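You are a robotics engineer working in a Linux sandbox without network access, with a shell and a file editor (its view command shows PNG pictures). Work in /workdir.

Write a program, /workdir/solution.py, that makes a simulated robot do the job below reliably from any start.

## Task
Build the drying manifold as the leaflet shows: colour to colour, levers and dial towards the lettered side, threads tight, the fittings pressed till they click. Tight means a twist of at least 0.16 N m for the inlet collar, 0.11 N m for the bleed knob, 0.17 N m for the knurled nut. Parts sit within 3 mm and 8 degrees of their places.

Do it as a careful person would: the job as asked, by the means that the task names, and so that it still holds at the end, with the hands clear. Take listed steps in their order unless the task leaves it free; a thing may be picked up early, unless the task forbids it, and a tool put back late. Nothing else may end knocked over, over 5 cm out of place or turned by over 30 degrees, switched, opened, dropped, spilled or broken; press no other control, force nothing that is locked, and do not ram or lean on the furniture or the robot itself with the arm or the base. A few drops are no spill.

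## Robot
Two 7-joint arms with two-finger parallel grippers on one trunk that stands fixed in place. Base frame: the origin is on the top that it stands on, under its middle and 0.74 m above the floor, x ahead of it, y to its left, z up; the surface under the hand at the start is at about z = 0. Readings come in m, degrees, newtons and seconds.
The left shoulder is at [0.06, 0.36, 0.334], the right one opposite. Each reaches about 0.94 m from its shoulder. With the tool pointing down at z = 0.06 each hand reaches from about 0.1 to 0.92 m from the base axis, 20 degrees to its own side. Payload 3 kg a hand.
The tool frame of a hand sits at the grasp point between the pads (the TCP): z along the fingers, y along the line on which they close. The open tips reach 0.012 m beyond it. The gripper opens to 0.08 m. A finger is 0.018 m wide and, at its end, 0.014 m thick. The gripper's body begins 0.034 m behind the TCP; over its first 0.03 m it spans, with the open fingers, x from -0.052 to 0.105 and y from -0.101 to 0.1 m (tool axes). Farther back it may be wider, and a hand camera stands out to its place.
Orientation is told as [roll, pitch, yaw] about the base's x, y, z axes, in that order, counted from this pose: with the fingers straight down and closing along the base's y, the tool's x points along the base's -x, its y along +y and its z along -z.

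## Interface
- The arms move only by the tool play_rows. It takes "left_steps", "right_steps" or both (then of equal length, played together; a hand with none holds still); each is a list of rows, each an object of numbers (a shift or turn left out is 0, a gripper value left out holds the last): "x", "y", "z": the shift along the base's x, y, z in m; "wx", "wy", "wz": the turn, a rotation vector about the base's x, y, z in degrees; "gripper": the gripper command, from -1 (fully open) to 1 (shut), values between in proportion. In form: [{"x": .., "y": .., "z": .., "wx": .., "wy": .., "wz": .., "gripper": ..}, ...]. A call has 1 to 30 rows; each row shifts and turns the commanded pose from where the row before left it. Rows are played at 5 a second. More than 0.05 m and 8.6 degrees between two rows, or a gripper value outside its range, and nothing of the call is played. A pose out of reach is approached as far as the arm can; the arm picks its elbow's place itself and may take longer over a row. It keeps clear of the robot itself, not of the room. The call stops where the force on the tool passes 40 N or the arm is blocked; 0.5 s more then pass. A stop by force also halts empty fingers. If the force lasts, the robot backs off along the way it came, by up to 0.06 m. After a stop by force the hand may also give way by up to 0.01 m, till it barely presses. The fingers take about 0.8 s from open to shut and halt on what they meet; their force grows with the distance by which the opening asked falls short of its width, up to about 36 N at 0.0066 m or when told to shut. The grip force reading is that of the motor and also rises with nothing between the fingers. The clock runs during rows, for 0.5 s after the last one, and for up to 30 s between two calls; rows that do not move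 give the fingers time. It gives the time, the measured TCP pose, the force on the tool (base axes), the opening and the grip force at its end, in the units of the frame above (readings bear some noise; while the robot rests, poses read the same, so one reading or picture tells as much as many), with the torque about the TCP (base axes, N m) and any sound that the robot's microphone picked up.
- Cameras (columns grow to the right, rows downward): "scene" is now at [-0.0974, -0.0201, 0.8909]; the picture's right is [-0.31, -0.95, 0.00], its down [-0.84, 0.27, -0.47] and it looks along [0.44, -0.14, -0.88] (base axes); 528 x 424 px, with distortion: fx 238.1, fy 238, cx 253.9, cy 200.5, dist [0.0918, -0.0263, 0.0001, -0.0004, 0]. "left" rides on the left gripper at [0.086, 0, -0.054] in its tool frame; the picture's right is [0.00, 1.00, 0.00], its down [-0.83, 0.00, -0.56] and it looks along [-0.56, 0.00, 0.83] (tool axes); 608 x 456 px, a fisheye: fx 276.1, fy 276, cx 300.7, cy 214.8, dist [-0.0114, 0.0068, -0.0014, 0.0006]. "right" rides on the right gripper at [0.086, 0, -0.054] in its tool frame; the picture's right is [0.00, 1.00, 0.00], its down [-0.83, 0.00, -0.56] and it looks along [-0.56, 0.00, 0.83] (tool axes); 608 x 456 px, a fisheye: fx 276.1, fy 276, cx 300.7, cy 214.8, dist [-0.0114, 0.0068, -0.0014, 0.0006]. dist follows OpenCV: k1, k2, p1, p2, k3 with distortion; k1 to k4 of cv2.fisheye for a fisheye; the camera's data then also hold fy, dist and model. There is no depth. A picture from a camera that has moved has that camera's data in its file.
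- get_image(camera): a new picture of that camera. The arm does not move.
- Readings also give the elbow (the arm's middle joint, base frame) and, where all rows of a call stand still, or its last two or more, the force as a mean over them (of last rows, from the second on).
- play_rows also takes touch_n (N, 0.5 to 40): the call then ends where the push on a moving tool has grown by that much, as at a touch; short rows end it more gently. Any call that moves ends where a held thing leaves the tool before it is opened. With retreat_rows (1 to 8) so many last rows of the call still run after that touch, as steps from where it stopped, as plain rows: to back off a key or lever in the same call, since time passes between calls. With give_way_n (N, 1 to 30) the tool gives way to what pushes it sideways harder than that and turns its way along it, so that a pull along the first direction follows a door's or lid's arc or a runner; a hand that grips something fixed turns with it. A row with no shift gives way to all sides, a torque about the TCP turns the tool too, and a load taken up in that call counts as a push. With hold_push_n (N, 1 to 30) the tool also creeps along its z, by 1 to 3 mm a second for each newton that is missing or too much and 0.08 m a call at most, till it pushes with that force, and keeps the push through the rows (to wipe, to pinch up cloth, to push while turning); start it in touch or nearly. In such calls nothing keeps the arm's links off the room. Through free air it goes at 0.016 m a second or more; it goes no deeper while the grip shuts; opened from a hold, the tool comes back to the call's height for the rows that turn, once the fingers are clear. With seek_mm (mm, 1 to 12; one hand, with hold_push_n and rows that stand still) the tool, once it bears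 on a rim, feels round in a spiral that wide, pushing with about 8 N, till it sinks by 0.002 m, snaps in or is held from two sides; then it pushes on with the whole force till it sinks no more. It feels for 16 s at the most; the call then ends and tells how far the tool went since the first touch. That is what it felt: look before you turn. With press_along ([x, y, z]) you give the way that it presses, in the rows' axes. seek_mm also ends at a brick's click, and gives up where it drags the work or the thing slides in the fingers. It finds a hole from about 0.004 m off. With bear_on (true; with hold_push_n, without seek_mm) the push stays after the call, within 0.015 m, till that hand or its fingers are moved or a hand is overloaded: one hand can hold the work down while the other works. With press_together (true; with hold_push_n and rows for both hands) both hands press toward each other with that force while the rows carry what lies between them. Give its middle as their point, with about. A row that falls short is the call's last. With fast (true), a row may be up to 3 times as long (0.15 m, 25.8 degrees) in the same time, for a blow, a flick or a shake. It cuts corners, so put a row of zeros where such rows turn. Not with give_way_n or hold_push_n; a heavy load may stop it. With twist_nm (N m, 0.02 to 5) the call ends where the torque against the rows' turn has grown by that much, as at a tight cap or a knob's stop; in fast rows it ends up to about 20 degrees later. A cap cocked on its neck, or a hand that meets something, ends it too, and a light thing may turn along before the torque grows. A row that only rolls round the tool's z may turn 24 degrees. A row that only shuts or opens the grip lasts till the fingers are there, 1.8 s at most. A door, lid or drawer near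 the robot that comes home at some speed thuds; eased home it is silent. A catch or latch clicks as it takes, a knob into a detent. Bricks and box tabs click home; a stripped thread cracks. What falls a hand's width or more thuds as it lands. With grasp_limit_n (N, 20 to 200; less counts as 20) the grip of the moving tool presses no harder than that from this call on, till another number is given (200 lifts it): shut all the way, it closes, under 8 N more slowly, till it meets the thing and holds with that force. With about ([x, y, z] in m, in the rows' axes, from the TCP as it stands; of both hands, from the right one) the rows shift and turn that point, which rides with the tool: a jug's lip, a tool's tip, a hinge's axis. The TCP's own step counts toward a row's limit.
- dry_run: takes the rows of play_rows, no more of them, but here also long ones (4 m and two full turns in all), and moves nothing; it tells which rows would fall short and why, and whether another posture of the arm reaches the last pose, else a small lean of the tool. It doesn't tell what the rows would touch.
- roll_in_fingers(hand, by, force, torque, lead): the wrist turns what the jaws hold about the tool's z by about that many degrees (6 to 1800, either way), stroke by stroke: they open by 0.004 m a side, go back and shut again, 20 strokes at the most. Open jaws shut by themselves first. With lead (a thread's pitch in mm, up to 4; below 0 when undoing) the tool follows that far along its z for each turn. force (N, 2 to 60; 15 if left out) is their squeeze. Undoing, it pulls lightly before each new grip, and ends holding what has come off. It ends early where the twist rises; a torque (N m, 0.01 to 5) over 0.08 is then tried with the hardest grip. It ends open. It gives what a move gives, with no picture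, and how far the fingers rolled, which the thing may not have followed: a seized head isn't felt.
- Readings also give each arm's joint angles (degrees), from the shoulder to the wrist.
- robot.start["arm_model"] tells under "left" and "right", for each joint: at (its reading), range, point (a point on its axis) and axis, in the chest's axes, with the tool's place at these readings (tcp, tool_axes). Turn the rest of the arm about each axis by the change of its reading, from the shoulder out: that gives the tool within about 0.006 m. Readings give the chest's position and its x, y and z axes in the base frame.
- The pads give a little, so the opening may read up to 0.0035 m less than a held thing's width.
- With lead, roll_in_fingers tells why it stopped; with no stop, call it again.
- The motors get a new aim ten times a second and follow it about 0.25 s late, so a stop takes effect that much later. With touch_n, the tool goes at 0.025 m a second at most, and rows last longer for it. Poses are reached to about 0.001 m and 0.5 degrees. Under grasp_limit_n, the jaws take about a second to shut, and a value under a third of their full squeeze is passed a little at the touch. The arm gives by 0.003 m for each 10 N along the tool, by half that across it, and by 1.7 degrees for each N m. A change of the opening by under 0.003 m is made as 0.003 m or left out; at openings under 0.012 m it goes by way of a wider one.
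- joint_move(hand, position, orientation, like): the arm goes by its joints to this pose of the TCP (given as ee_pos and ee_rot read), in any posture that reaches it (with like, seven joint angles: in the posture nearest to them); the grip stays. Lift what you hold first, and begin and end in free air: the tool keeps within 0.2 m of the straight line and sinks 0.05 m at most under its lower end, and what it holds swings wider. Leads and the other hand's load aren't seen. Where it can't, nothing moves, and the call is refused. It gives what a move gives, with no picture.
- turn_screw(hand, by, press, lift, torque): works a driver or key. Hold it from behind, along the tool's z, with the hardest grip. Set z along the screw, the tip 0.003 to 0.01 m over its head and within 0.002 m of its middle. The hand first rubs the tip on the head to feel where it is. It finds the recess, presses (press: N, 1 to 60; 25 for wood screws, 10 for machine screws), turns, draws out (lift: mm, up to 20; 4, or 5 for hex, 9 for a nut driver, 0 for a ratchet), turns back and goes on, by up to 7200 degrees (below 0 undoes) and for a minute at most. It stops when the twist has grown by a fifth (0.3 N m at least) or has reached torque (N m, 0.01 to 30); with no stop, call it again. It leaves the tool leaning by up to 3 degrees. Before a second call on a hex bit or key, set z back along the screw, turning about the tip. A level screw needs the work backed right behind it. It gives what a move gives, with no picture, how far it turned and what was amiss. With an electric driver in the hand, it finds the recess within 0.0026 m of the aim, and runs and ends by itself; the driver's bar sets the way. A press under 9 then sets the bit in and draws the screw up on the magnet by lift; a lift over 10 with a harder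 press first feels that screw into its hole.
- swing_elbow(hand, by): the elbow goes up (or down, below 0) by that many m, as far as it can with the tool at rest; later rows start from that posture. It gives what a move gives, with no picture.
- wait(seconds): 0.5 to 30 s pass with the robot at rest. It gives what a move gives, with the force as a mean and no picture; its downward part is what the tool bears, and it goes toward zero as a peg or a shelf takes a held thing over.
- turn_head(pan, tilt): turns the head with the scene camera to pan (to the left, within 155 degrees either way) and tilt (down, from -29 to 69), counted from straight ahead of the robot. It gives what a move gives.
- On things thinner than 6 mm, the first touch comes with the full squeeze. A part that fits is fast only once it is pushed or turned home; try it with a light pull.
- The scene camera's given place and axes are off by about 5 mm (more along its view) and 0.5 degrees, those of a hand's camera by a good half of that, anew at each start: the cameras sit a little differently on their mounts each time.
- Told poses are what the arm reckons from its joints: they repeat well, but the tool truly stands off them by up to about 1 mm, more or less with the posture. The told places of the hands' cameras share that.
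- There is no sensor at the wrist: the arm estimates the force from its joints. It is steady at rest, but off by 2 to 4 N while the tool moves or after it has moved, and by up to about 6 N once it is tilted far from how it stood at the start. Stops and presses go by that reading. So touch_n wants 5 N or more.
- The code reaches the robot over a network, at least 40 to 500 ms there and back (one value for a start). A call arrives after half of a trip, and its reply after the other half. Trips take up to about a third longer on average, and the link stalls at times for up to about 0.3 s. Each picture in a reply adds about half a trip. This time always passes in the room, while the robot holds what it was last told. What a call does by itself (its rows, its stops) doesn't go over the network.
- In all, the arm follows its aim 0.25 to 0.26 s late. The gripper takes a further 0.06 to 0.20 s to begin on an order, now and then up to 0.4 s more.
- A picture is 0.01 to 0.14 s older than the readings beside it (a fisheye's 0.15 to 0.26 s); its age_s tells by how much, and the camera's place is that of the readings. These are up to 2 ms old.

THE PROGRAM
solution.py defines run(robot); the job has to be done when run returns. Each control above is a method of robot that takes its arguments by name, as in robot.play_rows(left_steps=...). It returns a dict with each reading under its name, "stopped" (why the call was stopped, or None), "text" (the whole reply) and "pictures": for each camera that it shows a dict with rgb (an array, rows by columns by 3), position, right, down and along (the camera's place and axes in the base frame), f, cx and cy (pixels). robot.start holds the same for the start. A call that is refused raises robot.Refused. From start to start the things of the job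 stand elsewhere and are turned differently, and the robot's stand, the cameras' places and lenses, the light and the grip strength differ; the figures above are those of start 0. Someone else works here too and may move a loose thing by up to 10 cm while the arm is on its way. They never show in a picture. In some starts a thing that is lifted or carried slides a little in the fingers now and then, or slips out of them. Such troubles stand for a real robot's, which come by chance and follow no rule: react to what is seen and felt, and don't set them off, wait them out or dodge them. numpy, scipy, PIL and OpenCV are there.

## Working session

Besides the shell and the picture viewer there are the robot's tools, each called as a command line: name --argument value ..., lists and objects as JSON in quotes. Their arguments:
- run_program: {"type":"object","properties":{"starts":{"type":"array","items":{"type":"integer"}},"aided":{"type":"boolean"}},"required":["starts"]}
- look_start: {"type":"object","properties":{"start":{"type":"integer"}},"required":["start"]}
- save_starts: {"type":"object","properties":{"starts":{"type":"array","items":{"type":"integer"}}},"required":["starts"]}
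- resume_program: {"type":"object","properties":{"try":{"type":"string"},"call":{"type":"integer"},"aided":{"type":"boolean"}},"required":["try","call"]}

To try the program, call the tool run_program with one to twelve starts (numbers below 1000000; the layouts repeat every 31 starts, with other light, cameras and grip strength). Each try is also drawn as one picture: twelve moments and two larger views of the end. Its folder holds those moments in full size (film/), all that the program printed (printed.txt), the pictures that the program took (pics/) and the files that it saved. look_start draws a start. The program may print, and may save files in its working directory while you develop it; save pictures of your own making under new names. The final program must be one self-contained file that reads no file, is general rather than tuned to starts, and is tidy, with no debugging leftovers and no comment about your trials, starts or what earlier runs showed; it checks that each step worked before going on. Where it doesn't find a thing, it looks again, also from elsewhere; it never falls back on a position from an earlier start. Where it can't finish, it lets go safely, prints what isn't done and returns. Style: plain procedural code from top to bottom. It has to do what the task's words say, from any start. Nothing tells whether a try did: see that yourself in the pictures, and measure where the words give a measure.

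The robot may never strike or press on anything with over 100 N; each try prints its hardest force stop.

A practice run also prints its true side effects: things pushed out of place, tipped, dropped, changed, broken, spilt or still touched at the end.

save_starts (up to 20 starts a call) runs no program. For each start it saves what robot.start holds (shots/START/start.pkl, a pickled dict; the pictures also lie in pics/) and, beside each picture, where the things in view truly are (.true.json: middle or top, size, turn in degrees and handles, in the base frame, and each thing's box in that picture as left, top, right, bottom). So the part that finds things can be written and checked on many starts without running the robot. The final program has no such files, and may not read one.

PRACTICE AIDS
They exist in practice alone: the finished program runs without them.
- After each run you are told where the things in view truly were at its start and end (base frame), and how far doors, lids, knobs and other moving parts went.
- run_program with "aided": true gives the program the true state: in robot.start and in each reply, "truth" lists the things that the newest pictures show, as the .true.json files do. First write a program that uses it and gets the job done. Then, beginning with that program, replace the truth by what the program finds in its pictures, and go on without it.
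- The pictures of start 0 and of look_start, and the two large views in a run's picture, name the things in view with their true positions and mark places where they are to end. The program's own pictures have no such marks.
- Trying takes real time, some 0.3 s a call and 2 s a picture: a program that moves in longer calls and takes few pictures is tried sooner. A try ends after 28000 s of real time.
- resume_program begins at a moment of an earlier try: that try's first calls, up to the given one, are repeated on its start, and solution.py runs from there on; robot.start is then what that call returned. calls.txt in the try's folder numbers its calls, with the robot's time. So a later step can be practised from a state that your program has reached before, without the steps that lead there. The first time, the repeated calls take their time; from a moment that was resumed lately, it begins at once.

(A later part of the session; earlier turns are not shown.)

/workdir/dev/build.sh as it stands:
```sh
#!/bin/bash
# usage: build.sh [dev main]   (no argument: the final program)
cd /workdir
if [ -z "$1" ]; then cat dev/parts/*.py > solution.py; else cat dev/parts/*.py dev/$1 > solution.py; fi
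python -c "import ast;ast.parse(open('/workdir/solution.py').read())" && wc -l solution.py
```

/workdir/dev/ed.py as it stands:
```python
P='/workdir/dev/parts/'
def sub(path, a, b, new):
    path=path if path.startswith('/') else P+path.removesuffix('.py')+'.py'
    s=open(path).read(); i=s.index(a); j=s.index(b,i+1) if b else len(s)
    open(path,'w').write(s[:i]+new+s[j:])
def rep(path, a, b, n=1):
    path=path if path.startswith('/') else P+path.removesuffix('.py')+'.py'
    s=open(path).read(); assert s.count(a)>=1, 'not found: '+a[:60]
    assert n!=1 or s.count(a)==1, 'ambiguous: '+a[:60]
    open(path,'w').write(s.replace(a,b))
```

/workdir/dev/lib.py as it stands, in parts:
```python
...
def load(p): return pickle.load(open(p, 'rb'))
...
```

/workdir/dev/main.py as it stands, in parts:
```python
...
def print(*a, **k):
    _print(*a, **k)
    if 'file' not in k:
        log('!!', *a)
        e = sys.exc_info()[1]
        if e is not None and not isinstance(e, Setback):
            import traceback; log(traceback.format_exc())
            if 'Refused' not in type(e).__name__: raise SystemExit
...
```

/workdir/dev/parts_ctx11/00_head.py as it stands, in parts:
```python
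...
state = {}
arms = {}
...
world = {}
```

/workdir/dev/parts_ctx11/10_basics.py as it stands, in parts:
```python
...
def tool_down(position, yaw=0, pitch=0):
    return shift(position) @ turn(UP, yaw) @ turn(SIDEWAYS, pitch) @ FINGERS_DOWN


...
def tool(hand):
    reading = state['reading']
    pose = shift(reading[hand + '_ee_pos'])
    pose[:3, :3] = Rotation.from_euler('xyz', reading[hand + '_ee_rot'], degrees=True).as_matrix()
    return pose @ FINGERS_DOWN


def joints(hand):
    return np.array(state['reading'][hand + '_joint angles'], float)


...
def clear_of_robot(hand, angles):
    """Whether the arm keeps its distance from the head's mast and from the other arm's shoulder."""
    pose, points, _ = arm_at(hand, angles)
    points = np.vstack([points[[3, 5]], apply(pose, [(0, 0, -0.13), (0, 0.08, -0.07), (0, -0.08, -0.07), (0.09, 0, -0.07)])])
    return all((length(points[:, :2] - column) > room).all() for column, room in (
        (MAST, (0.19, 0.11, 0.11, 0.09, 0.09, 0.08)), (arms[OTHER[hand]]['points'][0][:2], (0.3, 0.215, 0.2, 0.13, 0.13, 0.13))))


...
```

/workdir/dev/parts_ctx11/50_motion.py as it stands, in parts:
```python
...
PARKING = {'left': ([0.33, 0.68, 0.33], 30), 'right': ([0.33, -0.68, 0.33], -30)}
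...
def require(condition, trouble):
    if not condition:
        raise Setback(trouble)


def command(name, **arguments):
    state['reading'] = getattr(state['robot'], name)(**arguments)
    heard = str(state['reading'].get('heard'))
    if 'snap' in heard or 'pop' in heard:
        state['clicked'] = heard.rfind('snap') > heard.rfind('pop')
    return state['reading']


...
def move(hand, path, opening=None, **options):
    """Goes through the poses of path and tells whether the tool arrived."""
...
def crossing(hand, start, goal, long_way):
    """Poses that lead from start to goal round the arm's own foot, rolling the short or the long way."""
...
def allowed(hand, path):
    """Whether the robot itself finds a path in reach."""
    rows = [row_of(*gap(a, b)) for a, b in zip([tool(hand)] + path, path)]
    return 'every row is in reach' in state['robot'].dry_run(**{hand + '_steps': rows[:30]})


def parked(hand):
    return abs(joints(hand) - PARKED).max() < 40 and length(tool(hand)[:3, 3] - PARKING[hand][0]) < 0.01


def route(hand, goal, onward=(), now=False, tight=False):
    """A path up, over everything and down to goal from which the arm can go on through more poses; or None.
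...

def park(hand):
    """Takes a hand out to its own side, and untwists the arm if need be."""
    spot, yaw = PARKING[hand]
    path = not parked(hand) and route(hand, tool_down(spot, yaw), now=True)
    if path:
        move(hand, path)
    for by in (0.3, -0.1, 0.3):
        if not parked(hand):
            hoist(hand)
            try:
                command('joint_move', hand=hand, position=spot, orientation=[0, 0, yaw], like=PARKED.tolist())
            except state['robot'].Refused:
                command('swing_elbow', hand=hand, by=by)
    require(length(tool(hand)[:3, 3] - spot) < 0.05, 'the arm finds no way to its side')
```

```bash
cd /workdir && cp -r dev/parts dev/parts_v2 && python - <<'EOF'
exec(open('/workdir/dev/ed.py').read())
rep('50_motion', '''def park(hand):
''', '''def unwind(hand, by):
    """Brings a raised arm to another posture: out to its side by any way that the robot allows, and with the elbow swung."""
    spot, yaw = PARKING[hand]
    for roll, long_way in itertools.product((0, 90, -90, 180), (False, True)):
        path = crossing(hand, tool(hand), tool_down(spot, yaw + roll), long_way)
        if tool(hand)[2, 3] > 0.29 and allowed(hand, path):
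            move(hand, path)
            break
    command('swing_elbow', hand=hand, by=by)


def park(hand):
''')
rep('50_motion', """                command('swing_elbow', hand=hand, by=by)
    require(length""", """                unwind(hand, by)
    require(length""")
EOF
cat > dev/exp2.py <<'EOF'


def run(robot):
    import pickle
    ck = pickle.load(open('/tmp/w8.pkl', 'rb')); world.update(ck['world']); arms.update(ck['arms'])
    state.update(robot=robot, reading=robot.start, clicked=False)
    hand = 'right'
    def show(tag):
        r = state['reading']
        print(tag, str(r['stopped'])[:200], np.round(np.array(r['right_ee_pos']) * 1000, 1), r['right_ee_rot'], r['right_joint angles'], r['right_elbow'], 'clear', clear_of_robot(hand, joints(hand)))
    _command = command
    def logged(name, **k):
        try:
            r = _command(name, **k)
        except robot.Refused as e:
            print(name, 'refused', e); raise
        show(name); return r
    globals()['command'] = logged
    show('start')
    park(hand)
    print('parked', parked(hand), 'route', route(hand, tool_down([0.433, -0.304, 0.12], 0), now=True) is not None)
EOF
dev/build.sh exp2.py
```

```text
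1990 solution.py
```

resume_program --try "041_start225" --call 754

```text
start 225: the program ran to its end; ended at 1436 s after 13 calls; force stops 0; side effects: mf bleed is still touched; picture: runs/043_start225/film.png
truly, at the start (base frame, m): manifold block middle [0.405, -0.18, 0.04], turned -90.0 degrees; pleated filter middle [0.578, 0.106, 0.021], turned 57.0 degrees; hanging eye middle [0.258, -0.122, 0.037], turned -77.0 degrees; inlet collar middle [0.441, 0.108, 0.034], turned -7.0 degrees; knurled nut middle [0.122, -0.215, 0.01], turned 137.0 degrees; knurled nut middle [0.216, -0.361, 0.019], turned -2.0 degrees; bleed knob middle [0.338, -0.474, 0.026], turned -90.0 degrees; pressure gauge middle [0.457, -0.447, 0.018], turned -145.0 degrees; blanking stopper middle [0.315, -0.124, 0.019], turned -91.0 degrees; blanking stopper middle [0.494, 0.019, 0.019], turned -124.0 degrees; red valve middle [0.285, 0.054, 0.017], turned 165.0 degrees; blue valve middle [0.433, 0.04, 0.017], turned 6.0 degrees; yellow valve middle [0.229, 0.051, 0.017], turned -174.0 degrees; green valve middle [0.389, 0.006, 0.036], turned -90.0 degrees; red hose tail middle [0.441, -0.388, 0.018], turned 87.0 degrees; blue hose tail middle [0.338, -0.37, 0.035], turned -90.0 degrees
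truly, at the end (base frame, m): manifold block middle [0.406, -0.179, 0.04], turned -90.0 degrees; hanging eye middle [0.435, -0.171, 0.077], turned -90.0 degrees; inlet collar middle [0.433, -0.066, 0.074], turned -3.0 degrees; knurled nut middle [0.434, -0.128, 0.064], turned 23.0 degrees; knurled nut middle [0.434, -0.212, 0.064], turned -106.0 degrees; bleed knob middle [0.33, -0.68, 0.318], turned 75.0 degrees; pressure gauge middle [0.457, -0.446, 0.018], turned -146.0 degrees; blanking stopper middle [0.314, -0.124, 0.019], turned -177.0 degrees; blanking stopper middle [0.493, 0.02, 0.019], turned 151.0 degrees; red valve middle [0.286, 0.055, 0.017], turned 167.0 degrees; blue valve middle [0.264, 0.103, 0.017], turned -86.0 degrees; yellow valve middle [0.229, 0.052, 0.017], turned -172.0 degrees; green valve middle [0.39, 0.006, 0.036], turned -90.0 degrees; red hose tail middle [0.438, -0.384, 0.018], turned 134.0 degrees; blue hose tail middle [0.339, -0.37, 0.035], turned -90.0 degrees; yellow hose tail middle [0.504, -0.41, 0.018], turned 94.0 degrees
start None [ 337.7 -474.   330.2] [-2.8, 0.5, 165.0] [132.2, 50.0, -158.6, 158.9, 20.2, 70.6, -205.7] [-0.0472, -0.197, 0.5959] clear True
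joint_move refused it found no way there; nothing moved
play_rows None [ 331.1 -680.8  330.3] [0.0, -0.1, -29.9] [59.2, 49.7, -119.8, 138.8, 43.0, 76.3, -54.9] [0.231, -0.212, 0.5699] clear True
swing_elbow None [ 331.  -681.2  330.2] [0.4, 0.1, -30.0] [109.0, 23.2, -160.2, 141.7, 9.2, 60.8, -27.3] [0.069, -0.301, 0.6549] clear True
joint_move refused it found no way there; nothing moved
play_rows None [ 330.5 -679.6  330.3] [-0.1, -0.1, -30.0] [108.9, 23.7, -159.9, 142.1, 9.0, 60.5, -27.1] [0.0688, -0.298, 0.6539] clear True
swing_elbow None [ 330.4 -679.1  330. ] [-0.1, -0.1, -29.9] [58.3, 51.6, -119.4, 138.9, 44.4, 77.4, -55.9] [0.2383, -0.208, 0.5619] clear True
joint_move refused it found no way there; nothing moved
play_rows None [ 330.  -680.1  330.1] [-0.1, -0.1, -30.0] [58.2, 51.4, -119.4, 138.9, 44.3, 77.3, -55.9] [0.2381, -0.2089, 0.5631] clear True
swing_elbow None [ 329.7 -680.4  330. ] [-0.1, 0.0, -30.0] [94.1, 26.8, -146.6, 141.8, 16.2, 62.0, -33.2] [0.0988, -0.276, 0.647] clear True
parked False route False
```

```bash
cd /workdir && python - <<'EOF'
exec(open('/workdir/dev/ed.py').read())
sub('50_motion', "def unwind(hand, by):", "def park(hand):", '''def unwind(hand):
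    """Takes a twisted arm far out, where its elbow can swing up, and back to its side, by any way that the robot allows."""
    spot, yaw = PARKING[hand]
    for place in (np.multiply(spot, (1.8, 0.8, 1.1)), spot):
        ways = (crossing(hand, tool(hand), tool_down(place, yaw + roll), long_way)
                for roll in (0, 90, -90, 180) for long_way in (False, True))
        path = next((way for way in ways if tool(hand)[2, 3] > 0.29 and allowed(hand, way)), None)
        if path:
            move(hand, path)
        command('swing_elbow', hand=hand, by=0.3)


''')
rep('50_motion', "    for by in (0.3, -0.1, 0.3):", "    for by in (0.3, -0.1, 0, 0, 0):")
rep('50_motion', """                unwind(hand, by)
""", """                if by:
                    command('swing_elbow', hand=hand, by=by)
                else:
                    unwind(hand)
""")
EOF
tail -42 dev/parts/50_motion.py; dev/build.sh exp2.py
```

```text
    for _ in range(15):
        pose = tool(hand)
        aside = unit(np.r_[0.4, arms[hand]['points'][0][1], 0] - pose[:3, 3] * (1, 1, 0))
        righted = spun(pose, turn(cross(pose[:3, 2], -UP), min(angle_between(pose[:3, 2], -UP), 15)))
        goals = [raised(pose, 0.33 - pose[2, 3])] + [
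            shift(aside * by + UP * up) @ each @ turn(UP, roll)
            for by, up in ((0, 0.04), (0.04, 0.04), (0.04, 0.01)) for each in (pose, righted) for roll in (0, 20, -20)]
        goal = next((goal for goal in goals if pose[2, 3] < 0.3 and allowed(hand, [goal])), None)
        if goal is None:
            return
        move(hand, [goal])


def unwind(hand):
    """Takes a twisted arm far out, where its elbow can swing up, and back to its side, by any way that the robot allows."""
    spot, yaw = PARKING[hand]
    for place in (np.multiply(spot, (1.8, 0.8, 1.1)), spot):
        ways = (crossing(hand, tool(hand), tool_down(place, yaw + roll), long_way)
                for roll in (0, 90, -90, 180) for long_way in (False, True))
        path = next((way for way in ways if tool(hand)[2, 3] > 0.29 and allowed(hand, way)), None)
        if path:
            move(hand, path)
        command('swing_elbow', hand=hand, by=0.3)


def park(hand):
    """Takes a hand out to its own side, and untwists the arm if need be."""
    spot, yaw = PARKING[hand]
    path = not parked(hand) and route(hand, tool_down(spot, yaw), now=True)
    if path:
        move(hand, path)
    for by in (0.3, -0.1, 0, 0, 0):
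        if not parked(hand):
            hoist(hand)
            try:
                command('joint_move', hand=hand, position=spot, orientation=[0, 0, yaw], like=PARKED.tolist())
            except state['robot'].Refused:
                if by:
                    command('swing_elbow', hand=hand, by=by)
                else:
                    unwind(hand)
    require(length(tool(hand)[:3, 3] - spot) < 0.05, 'the arm finds no way to its side')
1994 solution.py
```

resume_program --try "041_start225" --call 754

```text
start 225: the program ran to its end; ended at 1436 s after 13 calls; force stops 0; side effects: mf bleed is still touched; picture: runs/044_start225/film.png
truly, at the start (base frame, m): manifold block middle [0.405, -0.18, 0.04], turned -90.0 degrees; pleated filter middle [0.578, 0.106, 0.021], turned 57.0 degrees; hanging eye middle [0.258, -0.122, 0.037], turned -77.0 degrees; inlet collar middle [0.441, 0.108, 0.034], turned -7.0 degrees; knurled nut middle [0.122, -0.215, 0.01], turned 137.0 degrees; knurled nut middle [0.216, -0.361, 0.019], turned -2.0 degrees; bleed knob middle [0.338, -0.474, 0.026], turned -90.0 degrees; pressure gauge middle [0.457, -0.447, 0.018], turned -145.0 degrees; blanking stopper middle [0.315, -0.124, 0.019], turned -91.0 degrees; blanking stopper middle [0.494, 0.019, 0.019], turned -124.0 degrees; red valve middle [0.285, 0.054, 0.017], turned 165.0 degrees; blue valve middle [0.433, 0.04, 0.017], turned 6.0 degrees; yellow valve middle [0.229, 0.051, 0.017], turned -174.0 degrees; green valve middle [0.389, 0.006, 0.036], turned -90.0 degrees; red hose tail middle [0.441, -0.388, 0.018], turned 87.0 degrees; blue hose tail middle [0.338, -0.37, 0.035], turned -90.0 degrees
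truly, at the end (base frame, m): manifold block middle [0.406, -0.179, 0.04], turned -90.0 degrees; hanging eye middle [0.435, -0.171, 0.077], turned -90.0 degrees; inlet collar middle [0.433, -0.066, 0.074], turned -3.0 degrees; knurled nut middle [0.434, -0.128, 0.064], turned 23.0 degrees; knurled nut middle [0.434, -0.212, 0.064], turned -106.0 degrees; bleed knob middle [0.331, -0.679, 0.316], turned 72.0 degrees; pressure gauge middle [0.457, -0.446, 0.018], turned -146.0 degrees; blanking stopper middle [0.314, -0.124, 0.019], turned -177.0 degrees; blanking stopper middle [0.493, 0.02, 0.019], turned 151.0 degrees; red valve middle [0.286, 0.055, 0.017], turned 167.0 degrees; blue valve middle [0.264, 0.103, 0.017], turned -86.0 degrees; yellow valve middle [0.229, 0.052, 0.017], turned -172.0 degrees; green valve middle [0.39, 0.006, 0.036], turned -90.0 degrees; red hose tail middle [0.438, -0.384, 0.018], turned 134.0 degrees; blue hose tail middle [0.339, -0.37, 0.035], turned -90.0 degrees; yellow hose tail middle [0.504, -0.41, 0.018], turned 94.0 degrees
start None [ 337.7 -474.   330.2] [-2.8, 0.5, 165.0] [132.2, 50.0, -158.6, 158.9, 20.2, 70.6, -205.7] [-0.0472, -0.197, 0.5959] clear True
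joint_move refused it found no way there; nothing moved
swing_elbow None [ 338.7 -474.4  330. ] [-2.7, 0.5, 164.9] [138.0, 48.3, -163.5, 159.1, 16.1, 69.1, -201.8] [-0.0609, -0.22, 0.6031] clear True
joint_move refused it found no way there; nothing moved
swing_elbow None [ 338.7 -474.3  330.1] [-2.7, 0.6, 164.9] [132.4, 49.8, -158.7, 158.9, 20.1, 70.4, -205.5] [-0.0471, -0.1981, 0.5969] clear True
joint_move refused it found no way there; nothing moved
play_rows None [ 592.9 -544.3  363.5] [0.0, -0.3, -29.7] [60.2, 40.2, -96.4, 109.6, 40.9, 78.9, -17.7] [0.2292, -0.2299, 0.5812] clear True
swing_elbow None [ 592.5 -544.   363.7] [0.4, -0.1, -29.7] [56.1, 5.5, -77.2, 112.2, 6.2, 66.5, 6.2] [0.1539, -0.3647, 0.647] clear True
play_rows None [ 330.3 -679.6  330.4] [-0.1, 0.0, -30.1] [16.5, -44.6, -57.5, 139.6, -38.5, 72.7, 11.7] [-0.1031, -0.481, 0.5899] clear True
swing_elbow None [ 330.2 -679.6  330.5] [-0.2, 0.0, -30.1] [-32.7, -23.2, -15.9, 142.2, -7.4, 60.4, -13.7] [0.0039, -0.3511, 0.6561] clear True
parked True route True
```

look_start --start 203

```text
t: 0.0
left_ee_pos: [0.6095, -0.063, 0.3041]
left_ee_rot: [0.0, 0.0, 0.0]
left_ft_force: [0.0, 0.0, 0.0]
left_moment: [0.0, 0.0, 0.0]
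left_width: 0.0801
left_grasp_force: 0.0
left_joint angles: [34.1, 27.3, 4.4, 84.5, -2.2, 68.2, 38.9]
left_elbow: [0.2372, 0.2332, 0.5771]
right_ee_pos: [0.4603, -0.5171, 0.3332]
right_ee_rot: [0.0, 0.0, 0.0]
right_ft_force: [0.0, 0.0, 0.0]
right_moment: [0.0, 0.0, 0.0]
right_width: 0.0801
right_grasp_force: 0.0
right_joint angles: [-21.6, -20.3, 0.1, 140.1, 0.0, 60.3, -21.5]
right_elbow: [0.0299, -0.348, 0.659]
chest position: [-0.0001, -0.0003, 0.3338]
chest axes: [[1.0, 0.0, 0.0], [0.0, 1.0, 0.0], [0.0, 0.0, 1.0]]
head pan, tilt: [-24.3, 62.0]
pictures: runs/045_start203/pics/000_scene.png, runs/045_start203/pics/000_right.png, runs/045_start203/pics/000_left.png
```

```bash
cd /workdir && dev/build.sh; ls start0 start0/pics; cat runs/041_start241/printed.txt; python dev/lg.py 037_start203 | head -12 | cut -c1-200
```

```text
1973 solution.py
start0:
pics

start0/pics:
000_left.json
000_left.png
000_right.json
000_right.png
000_scene.json
000_scene.png
The manifold is built.
survey [green valve 0.48] t 76 real 774
 confirm stopper pic19 n2 0.76 at [546.4 110.4 9.9] tilt 90 err [0.4 0.4 -0.1] tt 90
== free 7 stopper call 68 t 126 real 810
 confirm collar pic21 n2 0.70 at [473.9 105. 34.] tilt 0 err [0.9 0. -0.] tt 0
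 take collar left top w34 o48 cost 0.0 lean 0
 taken pic22 w33.3
 put down collar w33.3
 #94 l row 3: touch p[259.3 0.3 55.8] f[-1.8, 0.3, -0.5] w33.3
 release rise -40.9
 confirm stopper pic24 n2 0.76 at [546.4 110.4 9.9] tilt 90 err [0.4 0.4 -0.1] tt 90
== free 7 stopper call 104 t 187 real 876
 push stopper left [512.2 104.5 22.5] step [33.8 9.1 0.] sink 0 lean 0Exception ignored on flushing sys.stdout:
BrokenPipeError: [Errno 32] Broken pipe
```

View /workdir/runs/045_start203/pics/000_scene.png

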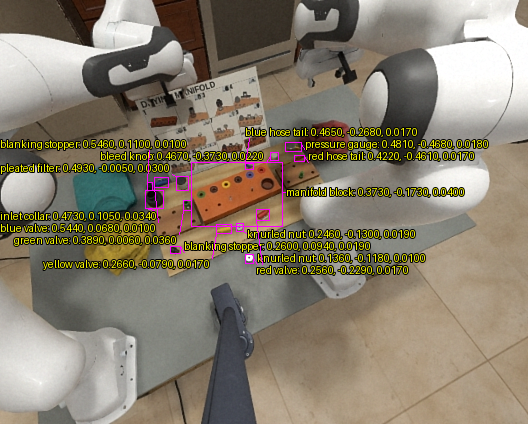

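View /workdir/runs/045_start203/pics/000_left.png

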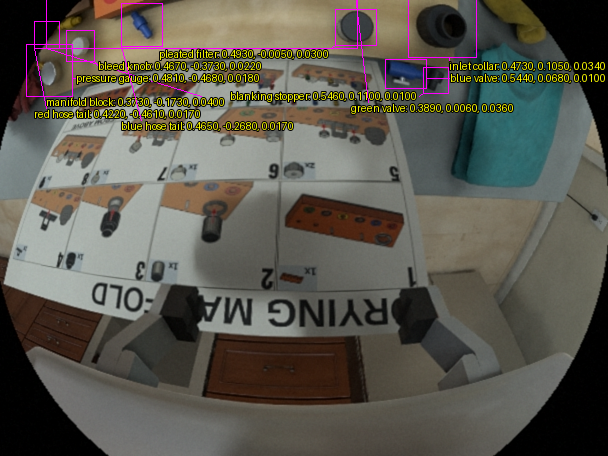

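```bash
cd /workdir && export OMP_NUM_THREADS=1 OPENBLAS_NUM_THREADS=1 && python - <<'EOF'
exec(open('/workdir/dev/ed.py').read())
rep('50_motion', "    for by in (0.3, -0.1, 0, 0, 0):", "    for swing in (0.3, -0.1, None, None, None):")
rep('50_motion', """                if by:
                    command('swing_elbow', hand=hand, by=by)
""", """                if swing:
                    command('swing_elbow', hand=hand, by=swing)
""")
EOF
dev/build.sh && cp solution.py dev/solution_v3.py && diff dev/solution_v2.py solution.py; grep -n "#" solution.py | grep -v "# -----" | cut -c1-170; head -22 solution.py
```

```text
1973 solution.py
1015a1016,1027
> def unwind(hand):
>     """Takes a twisted arm far out, where its elbow can swing up, and back to its side, by any way that the robot allows."""
>     spot, yaw = PARKING[hand]
>     for place in (np.multiply(spot, (1.8, 0.8, 1.1)), spot):
>         ways = (crossing(hand, tool(hand), tool_down(place, yaw + roll), long_way)
>                 for roll in (0, 90, -90, 180) for long_way in (False, True))
>         path = next((way for way in ways if tool(hand)[2, 3] > 0.29 and allowed(hand, way)), None)
>         if path:
>             move(hand, path)
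>         command('swing_elbow', hand=hand, by=0.3)
> 
> 
1022c1034
<     for by in (0.3, -0.1, 0.3):
---
>     for swing in (0.3, -0.1, None, None, None):
1028c1040,1043
<                 command('swing_elbow', hand=hand, by=by)
---
>                 if swing:
>                     command('swing_elbow', hand=hand, by=swing)
>                 else:
>                     unwind(hand)
339:# Each paint: its hue and how far that may stray, its ranges of saturation and brightness, the weight of its
340:# edges, and how it stands out: by its colour, by being darker, or by any contrast.
1119:# The survey's views: ahead and aside of the board's middle, height, yaw and pitch; the first two see the cloths.
1202:# How each part is taken near its top and near its foot: the level (mm) that the fingers may reach, and its width there.
1718:# How far above its seat (mm) each part meets the rim, and how far where it rests once it has gone in.
1721:# For each thread: the turn (degrees) that it takes, half a stroke, and the fingertips' level (mm).
"""Builds the drying manifold of the leaflet, step by step."""
import heapq
import itertools

import cv2
import numpy as np
from scipy.spatial import ConvexHull
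from scipy.spatial.transform import Rotation

MM = 0.001
AHEAD, SIDEWAYS, UP = np.eye(3)
HANDS = ('left', 'right')
OTHER = {'left': 'right', 'right': 'left'}
FINGERS_DOWN = np.diag([-1.0, 1.0, -1.0, 1.0])
MAST = np.array([-0.03, 0])
ELBOW_PULL = np.array([0, 0, 0.2, 0, 0.05, 0, 0])
ELBOW_RESERVE = np.array([0, 0, 0, 3.5, 0, 0, 0])

state = {}
arms = {}
cameras = {name: dict(mount=np.zeros(6), gains=np.ones(3, np.float32)) for name in HANDS + ('scene',)}
world = {}
```

run_program --starts '[223,227,228,233,234,236,242,243,246,247]' --aided false

```text
start 223: the program ran to its end; ended at 3453 s after 1951 calls; force stops 1, the hardest at 45 N; side effects: none; picture: runs/046_start223/film.png
truly, at the start (base frame, m): manifold block middle [0.405, -0.28, 0.04], turned -90.0 degrees; pleated filter middle [0.587, 0.009, 0.021], turned 100.0 degrees; hanging eye middle [0.266, -0.346, 0.037], turned 173.0 degrees; inlet collar middle [0.473, 0.005, 0.034], turned -90.0 degrees; knurled nut middle [0.241, -0.503, 0.019], turned -15.0 degrees; knurled nut middle [0.144, -0.435, 0.01], turned 110.0 degrees; bleed knob middle [0.338, -0.574, 0.026], turned -90.0 degrees; pressure gauge middle [0.498, -0.489, 0.018], turned 95.0 degrees; blanking stopper middle [0.235, 0.003, 0.019], turned 114.0 degrees; blanking stopper middle [0.545, -0.044, 0.01], turned 50.0 degrees; red valve middle [0.261, -0.052, 0.017], turned 43.0 degrees; blue valve middle [0.465, -0.092, 0.017], turned -72.0 degrees; yellow valve middle [0.271, -0.253, 0.017], turned -71.0 degrees; green valve middle [0.389, -0.094, 0.036], turned -90.0 degrees; red hose tail middle [0.393, -0.574, 0.035], turned -90.0 degrees; blue hose tail middle [0.338, -0.47, 0.035], turned -90.0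 degrees
truly, at the end (base frame, m): manifold block middle [0.405, -0.279, 0.04], turned -90.0 degrees; hanging eye middle [0.433, -0.272, 0.077], turned 89.0 degrees; inlet collar middle [0.433, -0.167, 0.074], turned -110.0 degrees; knurled nut middle [0.433, -0.313, 0.064], turned -134.0 degrees; knurled nut middle [0.433, -0.229, 0.064], turned 172.0 degrees; bleed knob middle [0.432, -0.405, 0.05], turned -79.0 degrees; pressure gauge middle [0.432, -0.357, 0.069], turned -91.0 degrees; blanking stopper middle [0.367, -0.255, 0.05], turned -82.0 degrees; blanking stopper middle [0.366, -0.351, 0.05], turned -102.0 degrees; red valve middle [0.363, -0.159, 0.06], turned -89.0 degrees; blue valve middle [0.363, -0.207, 0.06], turned -88.0 degrees; yellow valve middle [0.363, -0.303, 0.06], turned -91.0 degrees; green valve middle [0.362, -0.399, 0.06], turned -92.0 degrees; red hose tail middle [0.367, -0.158, 0.094], turned -91.0 degrees; blue hose tail middle [0.367, -0.207, 0.094], turned -124.0 degrees; yellow hose tail middle [0.366, -0.303, 0.094], turned 168.0 degrees
stopper: no hand can get at it
stopper: no hand can get at it
stopper: no hand can get at it
stopper: no hand can get at it
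gauge: it has not clicked
The manifold is built.

start 227: the program ran to its end; ended at 3173 s after 1605 calls; force stops 0; side effects: none; picture: runs/046_start227/film.png
truly, at the start (base frame, m): manifold block middle [0.405, -0.18, 0.04], turned -90.0 degrees; pleated filter middle [0.462, 0.016, 0.03], turned 31.0 degrees; hanging eye middle [0.295, -0.246, 0.037], turned -97.0 degrees; inlet collar middle [0.473, 0.105, 0.034], turned -90.0 degrees; knurled nut middle [0.228, -0.053, 0.019], turned 111.0 degrees; knurled nut middle [0.21, -0.386, 0.019], turned -115.0 degrees; bleed knob middle [0.335, -0.546, 0.013], turned -167.0 degrees; pressure gauge middle [0.438, -0.385, 0.018], turned -16.0 degrees; blanking stopper middle [0.262, 0.001, 0.019], turned 86.0 degrees; blanking stopper middle [0.545, 0.125, 0.01], turned 130.0 degrees; red valve middle [0.304, -0.002, 0.033], turned 111.0 degrees; blue valve middle [0.441, 0.059, 0.017], turned 83.0 degrees; yellow valve middle [0.274, 0.118, 0.017], turned 126.0 degrees; green valve middle [0.495, -0.184, 0.017], turned -148.0 degrees; red hose tail middle [0.442, -0.442, 0.017], turned -167.0 degrees; blue hose tail middle [0.338, -0.37, 0.035], turned -90.0 degrees
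truly, at the end (base frame, m): manifold block middle [0.403, -0.179, 0.04], turned -90.0 degrees; hanging eye middle [0.432, -0.171, 0.077], turned 90.0 degrees; inlet collar middle [0.431, -0.067, 0.074], turned -83.0 degrees; knurled nut middle [0.431, -0.129, 0.064], turned 12.0 degrees; knurled nut middle [0.431, -0.213, 0.064], turned 26.0 degrees; bleed knob middle [0.431, -0.305, 0.05], turned 88.0 degrees; pressure gauge middle [0.431, -0.257, 0.069], turned -90.0 degrees; blanking stopper middle [0.365, -0.251, 0.05], turned -115.0 degrees; blanking stopper middle [0.365, -0.155, 0.05], turned -105.0 degrees; red valve middle [0.361, -0.059, 0.06], turned -89.0 degrees; blue valve middle [0.361, -0.107, 0.06], turned -91.0 degrees; yellow valve middle [0.361, -0.203, 0.06], turned -89.0 degrees; green valve middle [0.361, -0.299, 0.06], turned -90.0 degrees; red hose tail middle [0.365, -0.059, 0.094], turned -125.0 degrees; blue hose tail middle [0.365, -0.107, 0.094], turned -89.0 degrees; yellow hose tail middle [0.365, -0.203, 0.094], turned -81.0 degrees
The manifold is built.

start 228: the program ran to its end; ended at 3674 s after 1927 calls; force stops 0; side effects: none; picture: runs/046_start228/film.png
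truly, at the start (base frame, m): manifold block middle [0.405, -0.18, 0.04], turned -90.0 degrees; pleated filter middle [0.59, 0.068, 0.021], turned -91.0 degrees; hanging eye middle [0.227, 0.049, 0.037], turned -84.0 degrees; inlet collar middle [0.473, 0.105, 0.034], turned -90.0 degrees; knurled nut middle [0.166, -0.153, 0.01], turned -18.0 degrees; knurled nut middle [0.21, -0.069, 0.019], turned -21.0 degrees; bleed knob middle [0.448, -0.479, 0.022], turned 155.0 degrees; pressure gauge middle [0.503, -0.146, 0.018], turned -77.0 degrees; blanking stopper middle [0.279, 0.041, 0.019], turned -171.0 degrees; blanking stopper middle [0.555, 0.117, 0.01], turned 78.0 degrees; red valve middle [0.285, 0.082, 0.017], turned 6.0 degrees; blue valve middle [0.389, 0.11, 0.036], turned -90.0 degrees; yellow valve middle [0.302, -0.02, 0.018], turned -19.0 degrees; green valve middle [0.473, 0.039, 0.017], turned -113.0 degrees; red hose tail middle [0.393, -0.474, 0.035], turned -90.0 degrees; blue hose tail middle [0.338, -0.37, 0.035], turned -90.0 degrees
truly, at the end (base frame, m): manifold block middle [0.404, -0.179, 0.04], turned -90.0 degrees; hanging eye middle [0.432, -0.172, 0.077], turned -90.0 degrees; inlet collar middle [0.432, -0.067, 0.074], turned -93.0 degrees; knurled nut middle [0.432, -0.213, 0.064], turned -137.0 degrees; knurled nut middle [0.432, -0.129, 0.064], turned 45.0 degrees; bleed knob middle [0.433, -0.305, 0.05], turned -165.0 degrees; pressure gauge middle [0.432, -0.257, 0.069], turned -90.0 degrees; blanking stopper middle [0.366, -0.251, 0.05], turned -102.0 degrees; blanking stopper middle [0.366, -0.155, 0.05], turned 80.0 degrees; red valve middle [0.361, -0.06, 0.06], turned -89.0 degrees; blue valve middle [0.362, -0.107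, 0.06], turned -88.0 degrees; yellow valve middle [0.362, -0.203, 0.06], turned -89.0 degrees; green valve middle [0.363, -0.3, 0.061], turned -88.0 degrees; red hose tail middle [0.365, -0.06, 0.094], turned -90.0 degrees; blue hose tail middle [0.366, -0.107, 0.094], turned -90.0 degrees; yellow hose tail middle [0.366, -0.203, 0.094], turned -57.0 degrees
filter: stopped on the way
nut: stopped on the way
gauge: it left the fingers
green valve: it does not face the lettered side
green valve: it does not face the lettered side
The manifold is built.

start 233: the program ran to its end; ended at 3372 s after 1527 calls; force stops 0; side effects: none; picture: runs/046_start233/film.png
truly, at the start (base frame, m): manifold block middle [0.405, -0.18, 0.04], turned -90.0 degrees; pleated filter middle [0.5, -0.041, 0.03], turned 0.0 degrees; hanging eye middle [0.308, -0.197, 0.037], turned -91.0 degrees; inlet collar middle [0.473, 0.105, 0.034], turned -90.0 degrees; knurled nut middle [0.24, -0.173, 0.019], turned -155.0 degrees; knurled nut middle [0.147, -0.13, 0.01], turned -171.0 degrees; bleed knob middle [0.452, -0.482, 0.022], turned 157.0 degrees; pressure gauge middle [0.474, -0.419, 0.018], turned 95.0 degrees; blanking stopper middle [0.221, 0.085, 0.019], turned 161.0 degrees; blanking stopper middle [0.436, 0.021, 0.019], turned 122.0 degrees; red valve middle [0.276, -0.005, 0.017], turned -4.0 degrees; blue valve middle [0.504, -0.12, 0.017], turned -75.0 degrees; yellow valve middle [0.31, -0.077, 0.017], turned 114.0 degrees; green valve middle [0.389, 0.006, 0.036], turned -90.0 degrees; red hose tail middle [0.393, -0.474, 0.035], turned -90.0 degrees; blue hose tail middle [0.508, -0.248, 0.018], turned -111.0 degrees
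truly, at the end (base frame, m): manifold block middle [0.402, -0.179, 0.04], turned -90.0 degrees; hanging eye middle [0.431, -0.172, 0.077], turned 90.0 degrees; inlet collar middle [0.43, -0.067, 0.074], turned -86.0 degrees; knurled nut middle [0.43, -0.129, 0.064], turned 114.0 degrees; knurled nut middle [0.43, -0.213, 0.064], turned 70.0 degrees; bleed knob middle [0.431, -0.305, 0.05], turned -148.0 degrees; pressure gauge middle [0.431, -0.257, 0.069], turned -90.0 degrees; blanking stopper middle [0.364, -0.155, 0.05], turned -101.0 degrees; blanking stopper middle [0.365, -0.251, 0.05], turned -96.0 degrees; red valve middle [0.36, -0.059, 0.06], turned -88.0 degrees; blue valve middle [0.36, -0.107, 0.06], turned -89.0 degrees; yellow valve middle [0.36, -0.203, 0.06], turned -90.0 degrees; green valve middle [0.361, -0.299, 0.06], turned -85.0 degrees; red hose tail middle [0.364, -0.059, 0.094], turned -92.0 degrees; blue hose tail middle [0.363, -0.106, 0.094], turned 97.0 degrees; yellow hose tail middle [0.364, -0.203, 0.094], turned -9.0 degrees
The manifold is built.

start 234: the program ran to its end; ended at 2978 s after 1690 calls; force stops 1, the hardest at 40 N; side effects: none; picture: runs/046_start234/film.png
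truly, at the start (base frame, m): manifold block middle [0.373, -0.173, 0.04], turned 92.0 degrees; pleated filter middle [0.493, -0.005, 0.03], turned -8.0 degrees; hanging eye middle [0.251, -0.46, 0.037], turned -135.0 degrees; inlet collar middle [0.473, 0.105, 0.034], turned -90.0 degrees; knurled nut middle [0.246, -0.13, 0.019], turned -104.0 degrees; knurled nut middle [0.136, -0.118, 0.01], turned -126.0 degrees; bleed knob middle [0.467, -0.373, 0.022], turned -36.0 degrees; pressure gauge middle [0.481, -0.468, 0.018], turned 142.0 degrees; blanking stopper middle [0.26, 0.094, 0.019], turned 136.0 degrees; blanking stopper middle [0.546, 0.11, 0.01], turned -14.0 degrees; red valve middle [0.256, -0.229, 0.017], turned -169.0 degrees; blue valve middle [0.544, 0.068, 0.01], turned 175.0 degrees; yellow valve middle [0.266, -0.079, 0.017], turned -7.0 degrees; green valve middle [0.389, 0.006, 0.036], turned -90.0 degrees; red hose tail middle [0.422, -0.461, 0.017], turned -169.0 degrees; blue hose tail middle [0.465, -0.268, 0.017], turned 121.0 degrees
truly, at the end (base frame, m): manifold block middle [0.373, -0.175, 0.04], turned 92.0 degrees; hanging eye middle [0.345, -0.184, 0.077], turned -89.0 degrees; inlet collar middle [0.349, -0.287, 0.074], turned -96.0 degrees; knurled nut middle [0.347, -0.225, 0.064], turned -140.0 degrees; knurled nut middle [0.344, -0.141, 0.064], turned 107.0 degrees; bleed knob middle [0.341, -0.05, 0.05], turned -32.0 degrees; pressure gauge middle [0.343, -0.098, 0.069], turned 92.0 degrees; blanking stopper middle [0.409, -0.101, 0.05], turned -121.0 degrees; blanking stopper middle [0.412, -0.197, 0.05], turned -76.0 degrees; red valve middle [0.419, -0.293, 0.06], turned 93.0 degrees; blue valve middle [0.417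, -0.245, 0.06], turned 92.0 degrees; yellow valve middle [0.414, -0.149, 0.06], turned 93.0 degrees; green valve middle [0.411, -0.054, 0.06], turned 89.0 degrees; red hose tail middle [0.415, -0.293, 0.094], turned 150.0 degrees; blue hose tail middle [0.413, -0.245, 0.094], turned -100.0 degrees; yellow hose tail middle [0.41, -0.149, 0.094], turned -78.0 degrees
The manifold is built.

start 236: the program ran to its end; ended at 3206 s after 1655 calls; force stops 0; side effects: none; picture: runs/046_start236/film.png
truly, at the start (base frame, m): manifold block middle [0.405, 0.02, 0.04], turned -90.0 degrees; pleated filter middle [0.486, 0.32, 0.03], turned -173.0 degrees; hanging eye middle [0.292, -0.267, 0.037], turned 86.0 degrees; inlet collar middle [0.594, 0.286, 0.025], turned -57.0 degrees; knurled nut middle [0.122, -0.074, 0.01], turned 91.0 degrees; knurled nut middle [0.255, 0.041, 0.019], turned 29.0 degrees; bleed knob middle [0.489, -0.251, 0.022], turned -177.0 degrees; pressure gauge middle [0.474, -0.18, 0.018], turned 127.0 degrees; blanking stopper middle [0.271, 0.148, 0.019], turned 107.0 degrees; blanking stopper middle [0.499, 0.242, 0.019], turned -179.0 degrees; red valve middle [0.295, 0.099, 0.017], turned 86.0 degrees; blue valve middle [0.459, 0.265, 0.017], turned 171.0 degrees; yellow valve middle [0.236, 0.278, 0.017], turned -114.0 degrees; green valve middle [0.429, 0.199, 0.018], turned 158.0 degrees; red hose tail middle [0.425, -0.25, 0.017], turned 170.0 degrees; blue hose tail middle [0.338, -0.17, 0.035], turned -90.0 degrees
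truly, at the end (base frame, m): manifold block middle [0.401, 0.023, 0.04], turned -90.0 degrees; hanging eye middle [0.429, 0.031, 0.077], turned -90.0 degrees; inlet collar middle [0.428, 0.135, 0.074], turned -45.0 degrees; knurled nut middle [0.429, -0.011, 0.064], turned -8.0 degrees; knurled nut middle [0.429, 0.073, 0.064], turned -71.0 degrees; bleed knob middle [0.43, -0.103, 0.05], turned -171.0 degrees; pressure gauge middle [0.43, -0.055, 0.069], turned -89.0 degrees; blanking stopper middle [0.364, -0.05, 0.05], turned -87.0 degrees; blanking stopper middle [0.363, 0.046, 0.05], turned -118.0 degrees; red valve middle [0.358, 0.142, 0.06], turned -89.0 degrees; blue valve middle [0.358, 0.094, 0.06], turned -88.0 degrees; yellow valve middle [0.36, -0.002, 0.06], turned -90.0 degrees; green valve middle [0.36, -0.097, 0.06], turned -91.0 degrees; red hose tail middle [0.362, 0.142, 0.094], turned 145.0 degrees; blue hose tail middle [0.362, 0.095, 0.094], turned -78.0 degrees; yellow hose tail middle [0.364, -0.002, 0.094], turned -43.0 degrees
collar: it is no longer there
The manifold is built.

start 242: the program ran to its end; ended at 3327 s after 1808 calls; force stops 0; side effects: none; picture: runs/046_start242/film.png
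truly, at the start (base frame, m): manifold block middle [0.405, -0.18, 0.04], turned -90.0 degrees; pleated filter middle [0.486, 0.067, 0.03], turned 139.0 degrees; hanging eye middle [0.235, -0.506, 0.036], turned 62.0 degrees; inlet collar middle [0.591, 0.109, 0.025], turned 83.0 degrees; knurled nut middle [0.141, -0.063, 0.01], turned 172.0 degrees; knurled nut middle [0.117, -0.175, 0.01], turned -126.0 degrees; bleed knob middle [0.435, -0.476, 0.022], turned 62.0 degrees; pressure gauge middle [0.393, -0.422, 0.045], turned -90.0 degrees; blanking stopper middle [0.298, 0.075, 0.019], turned 178.0 degrees; blanking stopper middle [0.495, -0.038, 0.019], turned 39.0 degrees; red valve middle [0.284, -0.007, 0.017], turned 167.0 degrees; blue valve middle [0.442, 0.125, 0.017], turned 16.0 degrees; yellow valve middle [0.243, 0.076, 0.017], turned -59.0 degrees; green valve middle [0.433, 0.012, 0.017], turned 8.0 degrees; red hose tail middle [0.393, -0.474, 0.035], turned -90.0 degrees; blue hose tail middle [0.449, -0.389, 0.017], turned -86.0 degrees
truly, at the end (base frame, m): manifold block middle [0.406, -0.18, 0.04], turned -90.0 degrees; hanging eye middle [0.435, -0.171, 0.077], turned -90.0 degrees; inlet collar middle [0.435, -0.068, 0.074], turned 138.0 degrees; knurled nut middle [0.434, -0.214, 0.064], turned 175.0 degrees; knurled nut middle [0.434, -0.13, 0.064], turned 114.0 degrees; bleed knob middle [0.433, -0.306, 0.05], turned 97.0 degrees; pressure gauge middle [0.434, -0.258, 0.069], turned -90.0 degrees; blanking stopper middle [0.368, -0.156, 0.05], turned -122.0 degrees; blanking stopper middle [0.368, -0.252, 0.05], turned 56.0 degrees; red valve middle [0.365, -0.06, 0.06], turned -89.0 degrees; blue valve middle [0.364, -0.108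, 0.06], turned -90.0 degrees; yellow valve middle [0.364, -0.204, 0.06], turned -91.0 degrees; green valve middle [0.364, -0.3, 0.06], turned -92.0 degrees; red hose tail middle [0.368, -0.06, 0.094], turned -93.0 degrees; blue hose tail middle [0.368, -0.108, 0.094], turned -103.0 degrees; yellow hose tail middle [0.368, -0.204, 0.094], turned -102.0 degrees
eye: the fingers met something
green valve: no hand can get at it
green valve: no hand can get at it
green valve: no hand can get at it
green valve: no hand can get at it
The manifold is built.

start 243: the program ran to its end; ended at 2735 s after 1545 calls; force stops 1, the hardest at 40 N; side effects: none; picture: runs/046_start243/film.png
truly, at the start (base frame, m): manifold block middle [0.405, -0.18, 0.04], turned -90.0 degrees; pleated filter middle [0.593, 0.105, 0.021], turned 149.0 degrees; hanging eye middle [0.267, -0.268, 0.037], turned 49.0 degrees; inlet collar middle [0.473, 0.105, 0.034], turned -90.0 degrees; knurled nut middle [0.19, -0.206, 0.019], turned -163.0 degrees; knurled nut middle [0.245, -0.142, 0.019], turned -47.0 degrees; bleed knob middle [0.449, -0.414, 0.022], turned 23.0 degrees; pressure gauge middle [0.454, -0.359, 0.018], turned 43.0 degrees; blanking stopper middle [0.272, 0.052, 0.019], turned 124.0 degrees; blanking stopper middle [0.393, 0.058, 0.026], turned -90.0 degrees; red valve middle [0.233, 0.084, 0.017], turned 1.0 degrees; blue valve middle [0.447, 0.0, 0.017], turned -143.0 degrees; yellow valve middle [0.286, 0.108, 0.017], turned 161.0 degrees; green valve middle [0.389, 0.006, 0.036], turned -90.0 degrees; red hose tail middle [0.345, -0.511, 0.009], turned 174.0 degrees; blue hose tail middle [0.505, -0.341, 0.018], turned -80.0 degrees
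truly, at the end (base frame, m): manifold block middle [0.405, -0.179, 0.04], turned -90.0 degrees; hanging eye middle [0.434, -0.172, 0.077], turned -90.0 degrees; inlet collar middle [0.433, -0.067, 0.074], turned -84.0 degrees; knurled nut middle [0.433, -0.213, 0.064], turned -7.0 degrees; knurled nut middle [0.433, -0.129, 0.064], turned -158.0 degrees; bleed knob middle [0.432, -0.305, 0.05], turned -12.0 degrees; pressure gauge middle [0.433, -0.257, 0.069], turned -91.0 degrees; blanking stopper middle [0.367, -0.155, 0.05], turned -89.0 degrees; blanking stopper middle [0.367, -0.251, 0.05], turned -48.0 degrees; red valve middle [0.363, -0.059, 0.06], turned -88.0 degrees; blue valve middle [0.363, -0.107, 0.06], turned -90.0 degrees; yellow valve middle [0.363, -0.203, 0.06], turned -90.0 degrees; green valve middle [0.362, -0.299, 0.06], turned -93.0 degrees; red hose tail middle [0.367, -0.059, 0.094], turned -57.0 degrees; blue hose tail middle [0.367, -0.107, 0.094], turned 104.0 degrees; yellow hose tail middle [0.367, -0.203, 0.094], turned 56.0 degrees
filter: it is no longer there
The manifold is built.

start 246: the program ran to its end; ended at 2670 s after 1476 calls; force stops 0; side effects: none; picture: runs/046_start246/film.png
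truly, at the start (base frame, m): manifold block middle [0.39, -0.176, 0.04], turned -93.0 degrees; pleated filter middle [0.446, 0.018, 0.03], turned -91.0 degrees; hanging eye middle [0.258, -0.18, 0.037], turned -90.0 degrees; inlet collar middle [0.473, 0.105, 0.034], turned -90.0 degrees; knurled nut middle [0.253, -0.033, 0.019], turned 131.0 degrees; knurled nut middle [0.193, -0.2, 0.019], turned -163.0 degrees; bleed knob middle [0.338, -0.474, 0.026], turned -90.0 degrees; pressure gauge middle [0.448, -0.475, 0.018], turned 56.0 degrees; blanking stopper middle [0.297, 0.067, 0.019], turned -88.0 degrees; blanking stopper middle [0.495, -0.084, 0.019], turned 152.0 degrees; red valve middle [0.273, -0.076, 0.017], turned 60.0 degrees; blue valve middle [0.551, 0.064, 0.008], turned -24.0 degrees; yellow valve middle [0.247, 0.085, 0.017], turned -19.0 degrees; green valve middle [0.389, 0.006, 0.036], turned -90.0 degrees; red hose tail middle [0.439, -0.375, 0.017], turned -180.0 degrees; blue hose tail middle [0.464, -0.43, 0.017], turned 62.0 degrees
truly, at the end (base frame, m): manifold block middle [0.389, -0.175, 0.04], turned -93.0 degrees; hanging eye middle [0.418, -0.168, 0.077], turned -93.0 degrees; inlet collar middle [0.422, -0.065, 0.074], turned -84.0 degrees; knurled nut middle [0.42, -0.127, 0.064], turned 53.0 degrees; knurled nut middle [0.416, -0.21, 0.064], turned 137.0 degrees; bleed knob middle [0.412, -0.302, 0.05], turned -67.0 degrees; pressure gauge middle [0.414, -0.254, 0.069], turned -93.0 degrees; blanking stopper middle [0.348, -0.245, 0.05], turned -106.0 degrees; blanking stopper middle [0.353, -0.15, 0.05], turned -99.0 degrees; red valve middle [0.353, -0.053, 0.06], turned -91.0 degrees; blue valve middle [0.351,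 -0.101, 0.06], turned -91.0 degrees; yellow valve middle [0.346, -0.197, 0.06], turned -93.0 degrees; green valve middle [0.342, -0.293, 0.06], turned -93.0 degrees; red hose tail middle [0.357, -0.053, 0.094], turned -149.0 degrees; blue hose tail middle [0.355, -0.102, 0.094], turned -107.0 degrees; yellow hose tail middle [0.35, -0.197, 0.094], turned -139.0 degrees
The manifold is built.

start 247: the program ran to its end; ended at 3657 s after 1849 calls; force stops 0; side effects: none; picture: runs/046_start247/film.png
truly, at the start (base frame, m): manifold block middle [0.405, -0.18, 0.04], turned -90.0 degrees; pleated filter middle [0.478, 0.025, 0.03], turned -90.0 degrees; hanging eye middle [0.257, -0.154, 0.037], turned 139.0 degrees; inlet collar middle [0.473, 0.105, 0.034], turned -90.0 degrees; knurled nut middle [0.211, 0.006, 0.019], turned -138.0 degrees; knurled nut middle [0.175, -0.247, 0.01], turned 60.0 degrees; bleed knob middle [0.496, -0.282, 0.022], turned -174.0 degrees; pressure gauge middle [0.393, -0.422, 0.045], turned -90.0 degrees; blanking stopper middle [0.279, 0.078, 0.019], turned -176.0 degrees; blanking stopper middle [0.43, 0.003, 0.019], turned -7.0 degrees; red valve middle [0.228, 0.101, 0.017], turned -80.0 degrees; blue valve middle [0.546, 0.077, 0.008], turned 0.0 degrees; yellow valve middle [0.27, -0.07, 0.017], turned 139.0 degrees; green valve middle [0.502, -0.145, 0.017], turned 109.0 degrees; red hose tail middle [0.428, -0.378, 0.017], turned -157.0 degrees; blue hose tail middle [0.428, -0.471, 0.017], turned 170.0 degrees
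truly, at the end (base frame, m): manifold block middle [0.408, -0.177, 0.04], turned -90.0 degrees; pleated filter middle [0.436, -0.065, 0.054], turned -86.0 degrees; hanging eye middle [0.437, -0.169, 0.077], turned 90.0 degrees; inlet collar middle [0.436, -0.065, 0.074], turned -88.0 degrees; knurled nut middle [0.436, -0.127, 0.064], turned -79.0 degrees; knurled nut middle [0.436, -0.211, 0.064], turned -46.0 degrees; bleed knob middle [0.437, -0.303, 0.05], turned 176.0 degrees; pressure gauge middle [0.437, -0.255, 0.069], turned -90.0 degrees; blanking stopper middle [0.37, -0.153, 0.05], turned -54.0 degrees; blanking stopper middle [0.371, -0.249, 0.05], turned -102.0 degrees; red valve middle [0.366, -0.057, 0.06], turned -88.0 degrees; blue valve middle [0.367, -0.106, 0.06], turned -89.0 degrees; yellow valve middle [0.366, -0.201, 0.06], turned -91.0 degrees; green valve middle [0.367, -0.297, 0.06], turned -88.0 degrees; red hose tail middle [0.444, -0.347, 0.018], turned 116.0 degrees; blue hose tail middle [0.449, -0.474, 0.018], turned -11.0 degrees
stopper: no hand can get at it
stopper: no hand can get at it
stopper: no hand can get at it
stopper: no hand can get at it
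stopper: no hand can get at it
stopper: no hand can get at it
stopper: no hand can get at it
red tail: the fingers did not close on it
red tail: the fingers did not close on it
red tail: no hand can get at it
red tail: no hand can get at it
red tail: no hand can get at it
red tail: no hand can get at it
red tail: no hand can get at it
red tail: no hand can get at it
Not done: red tail, blue tail, yellow tail, green tail
```

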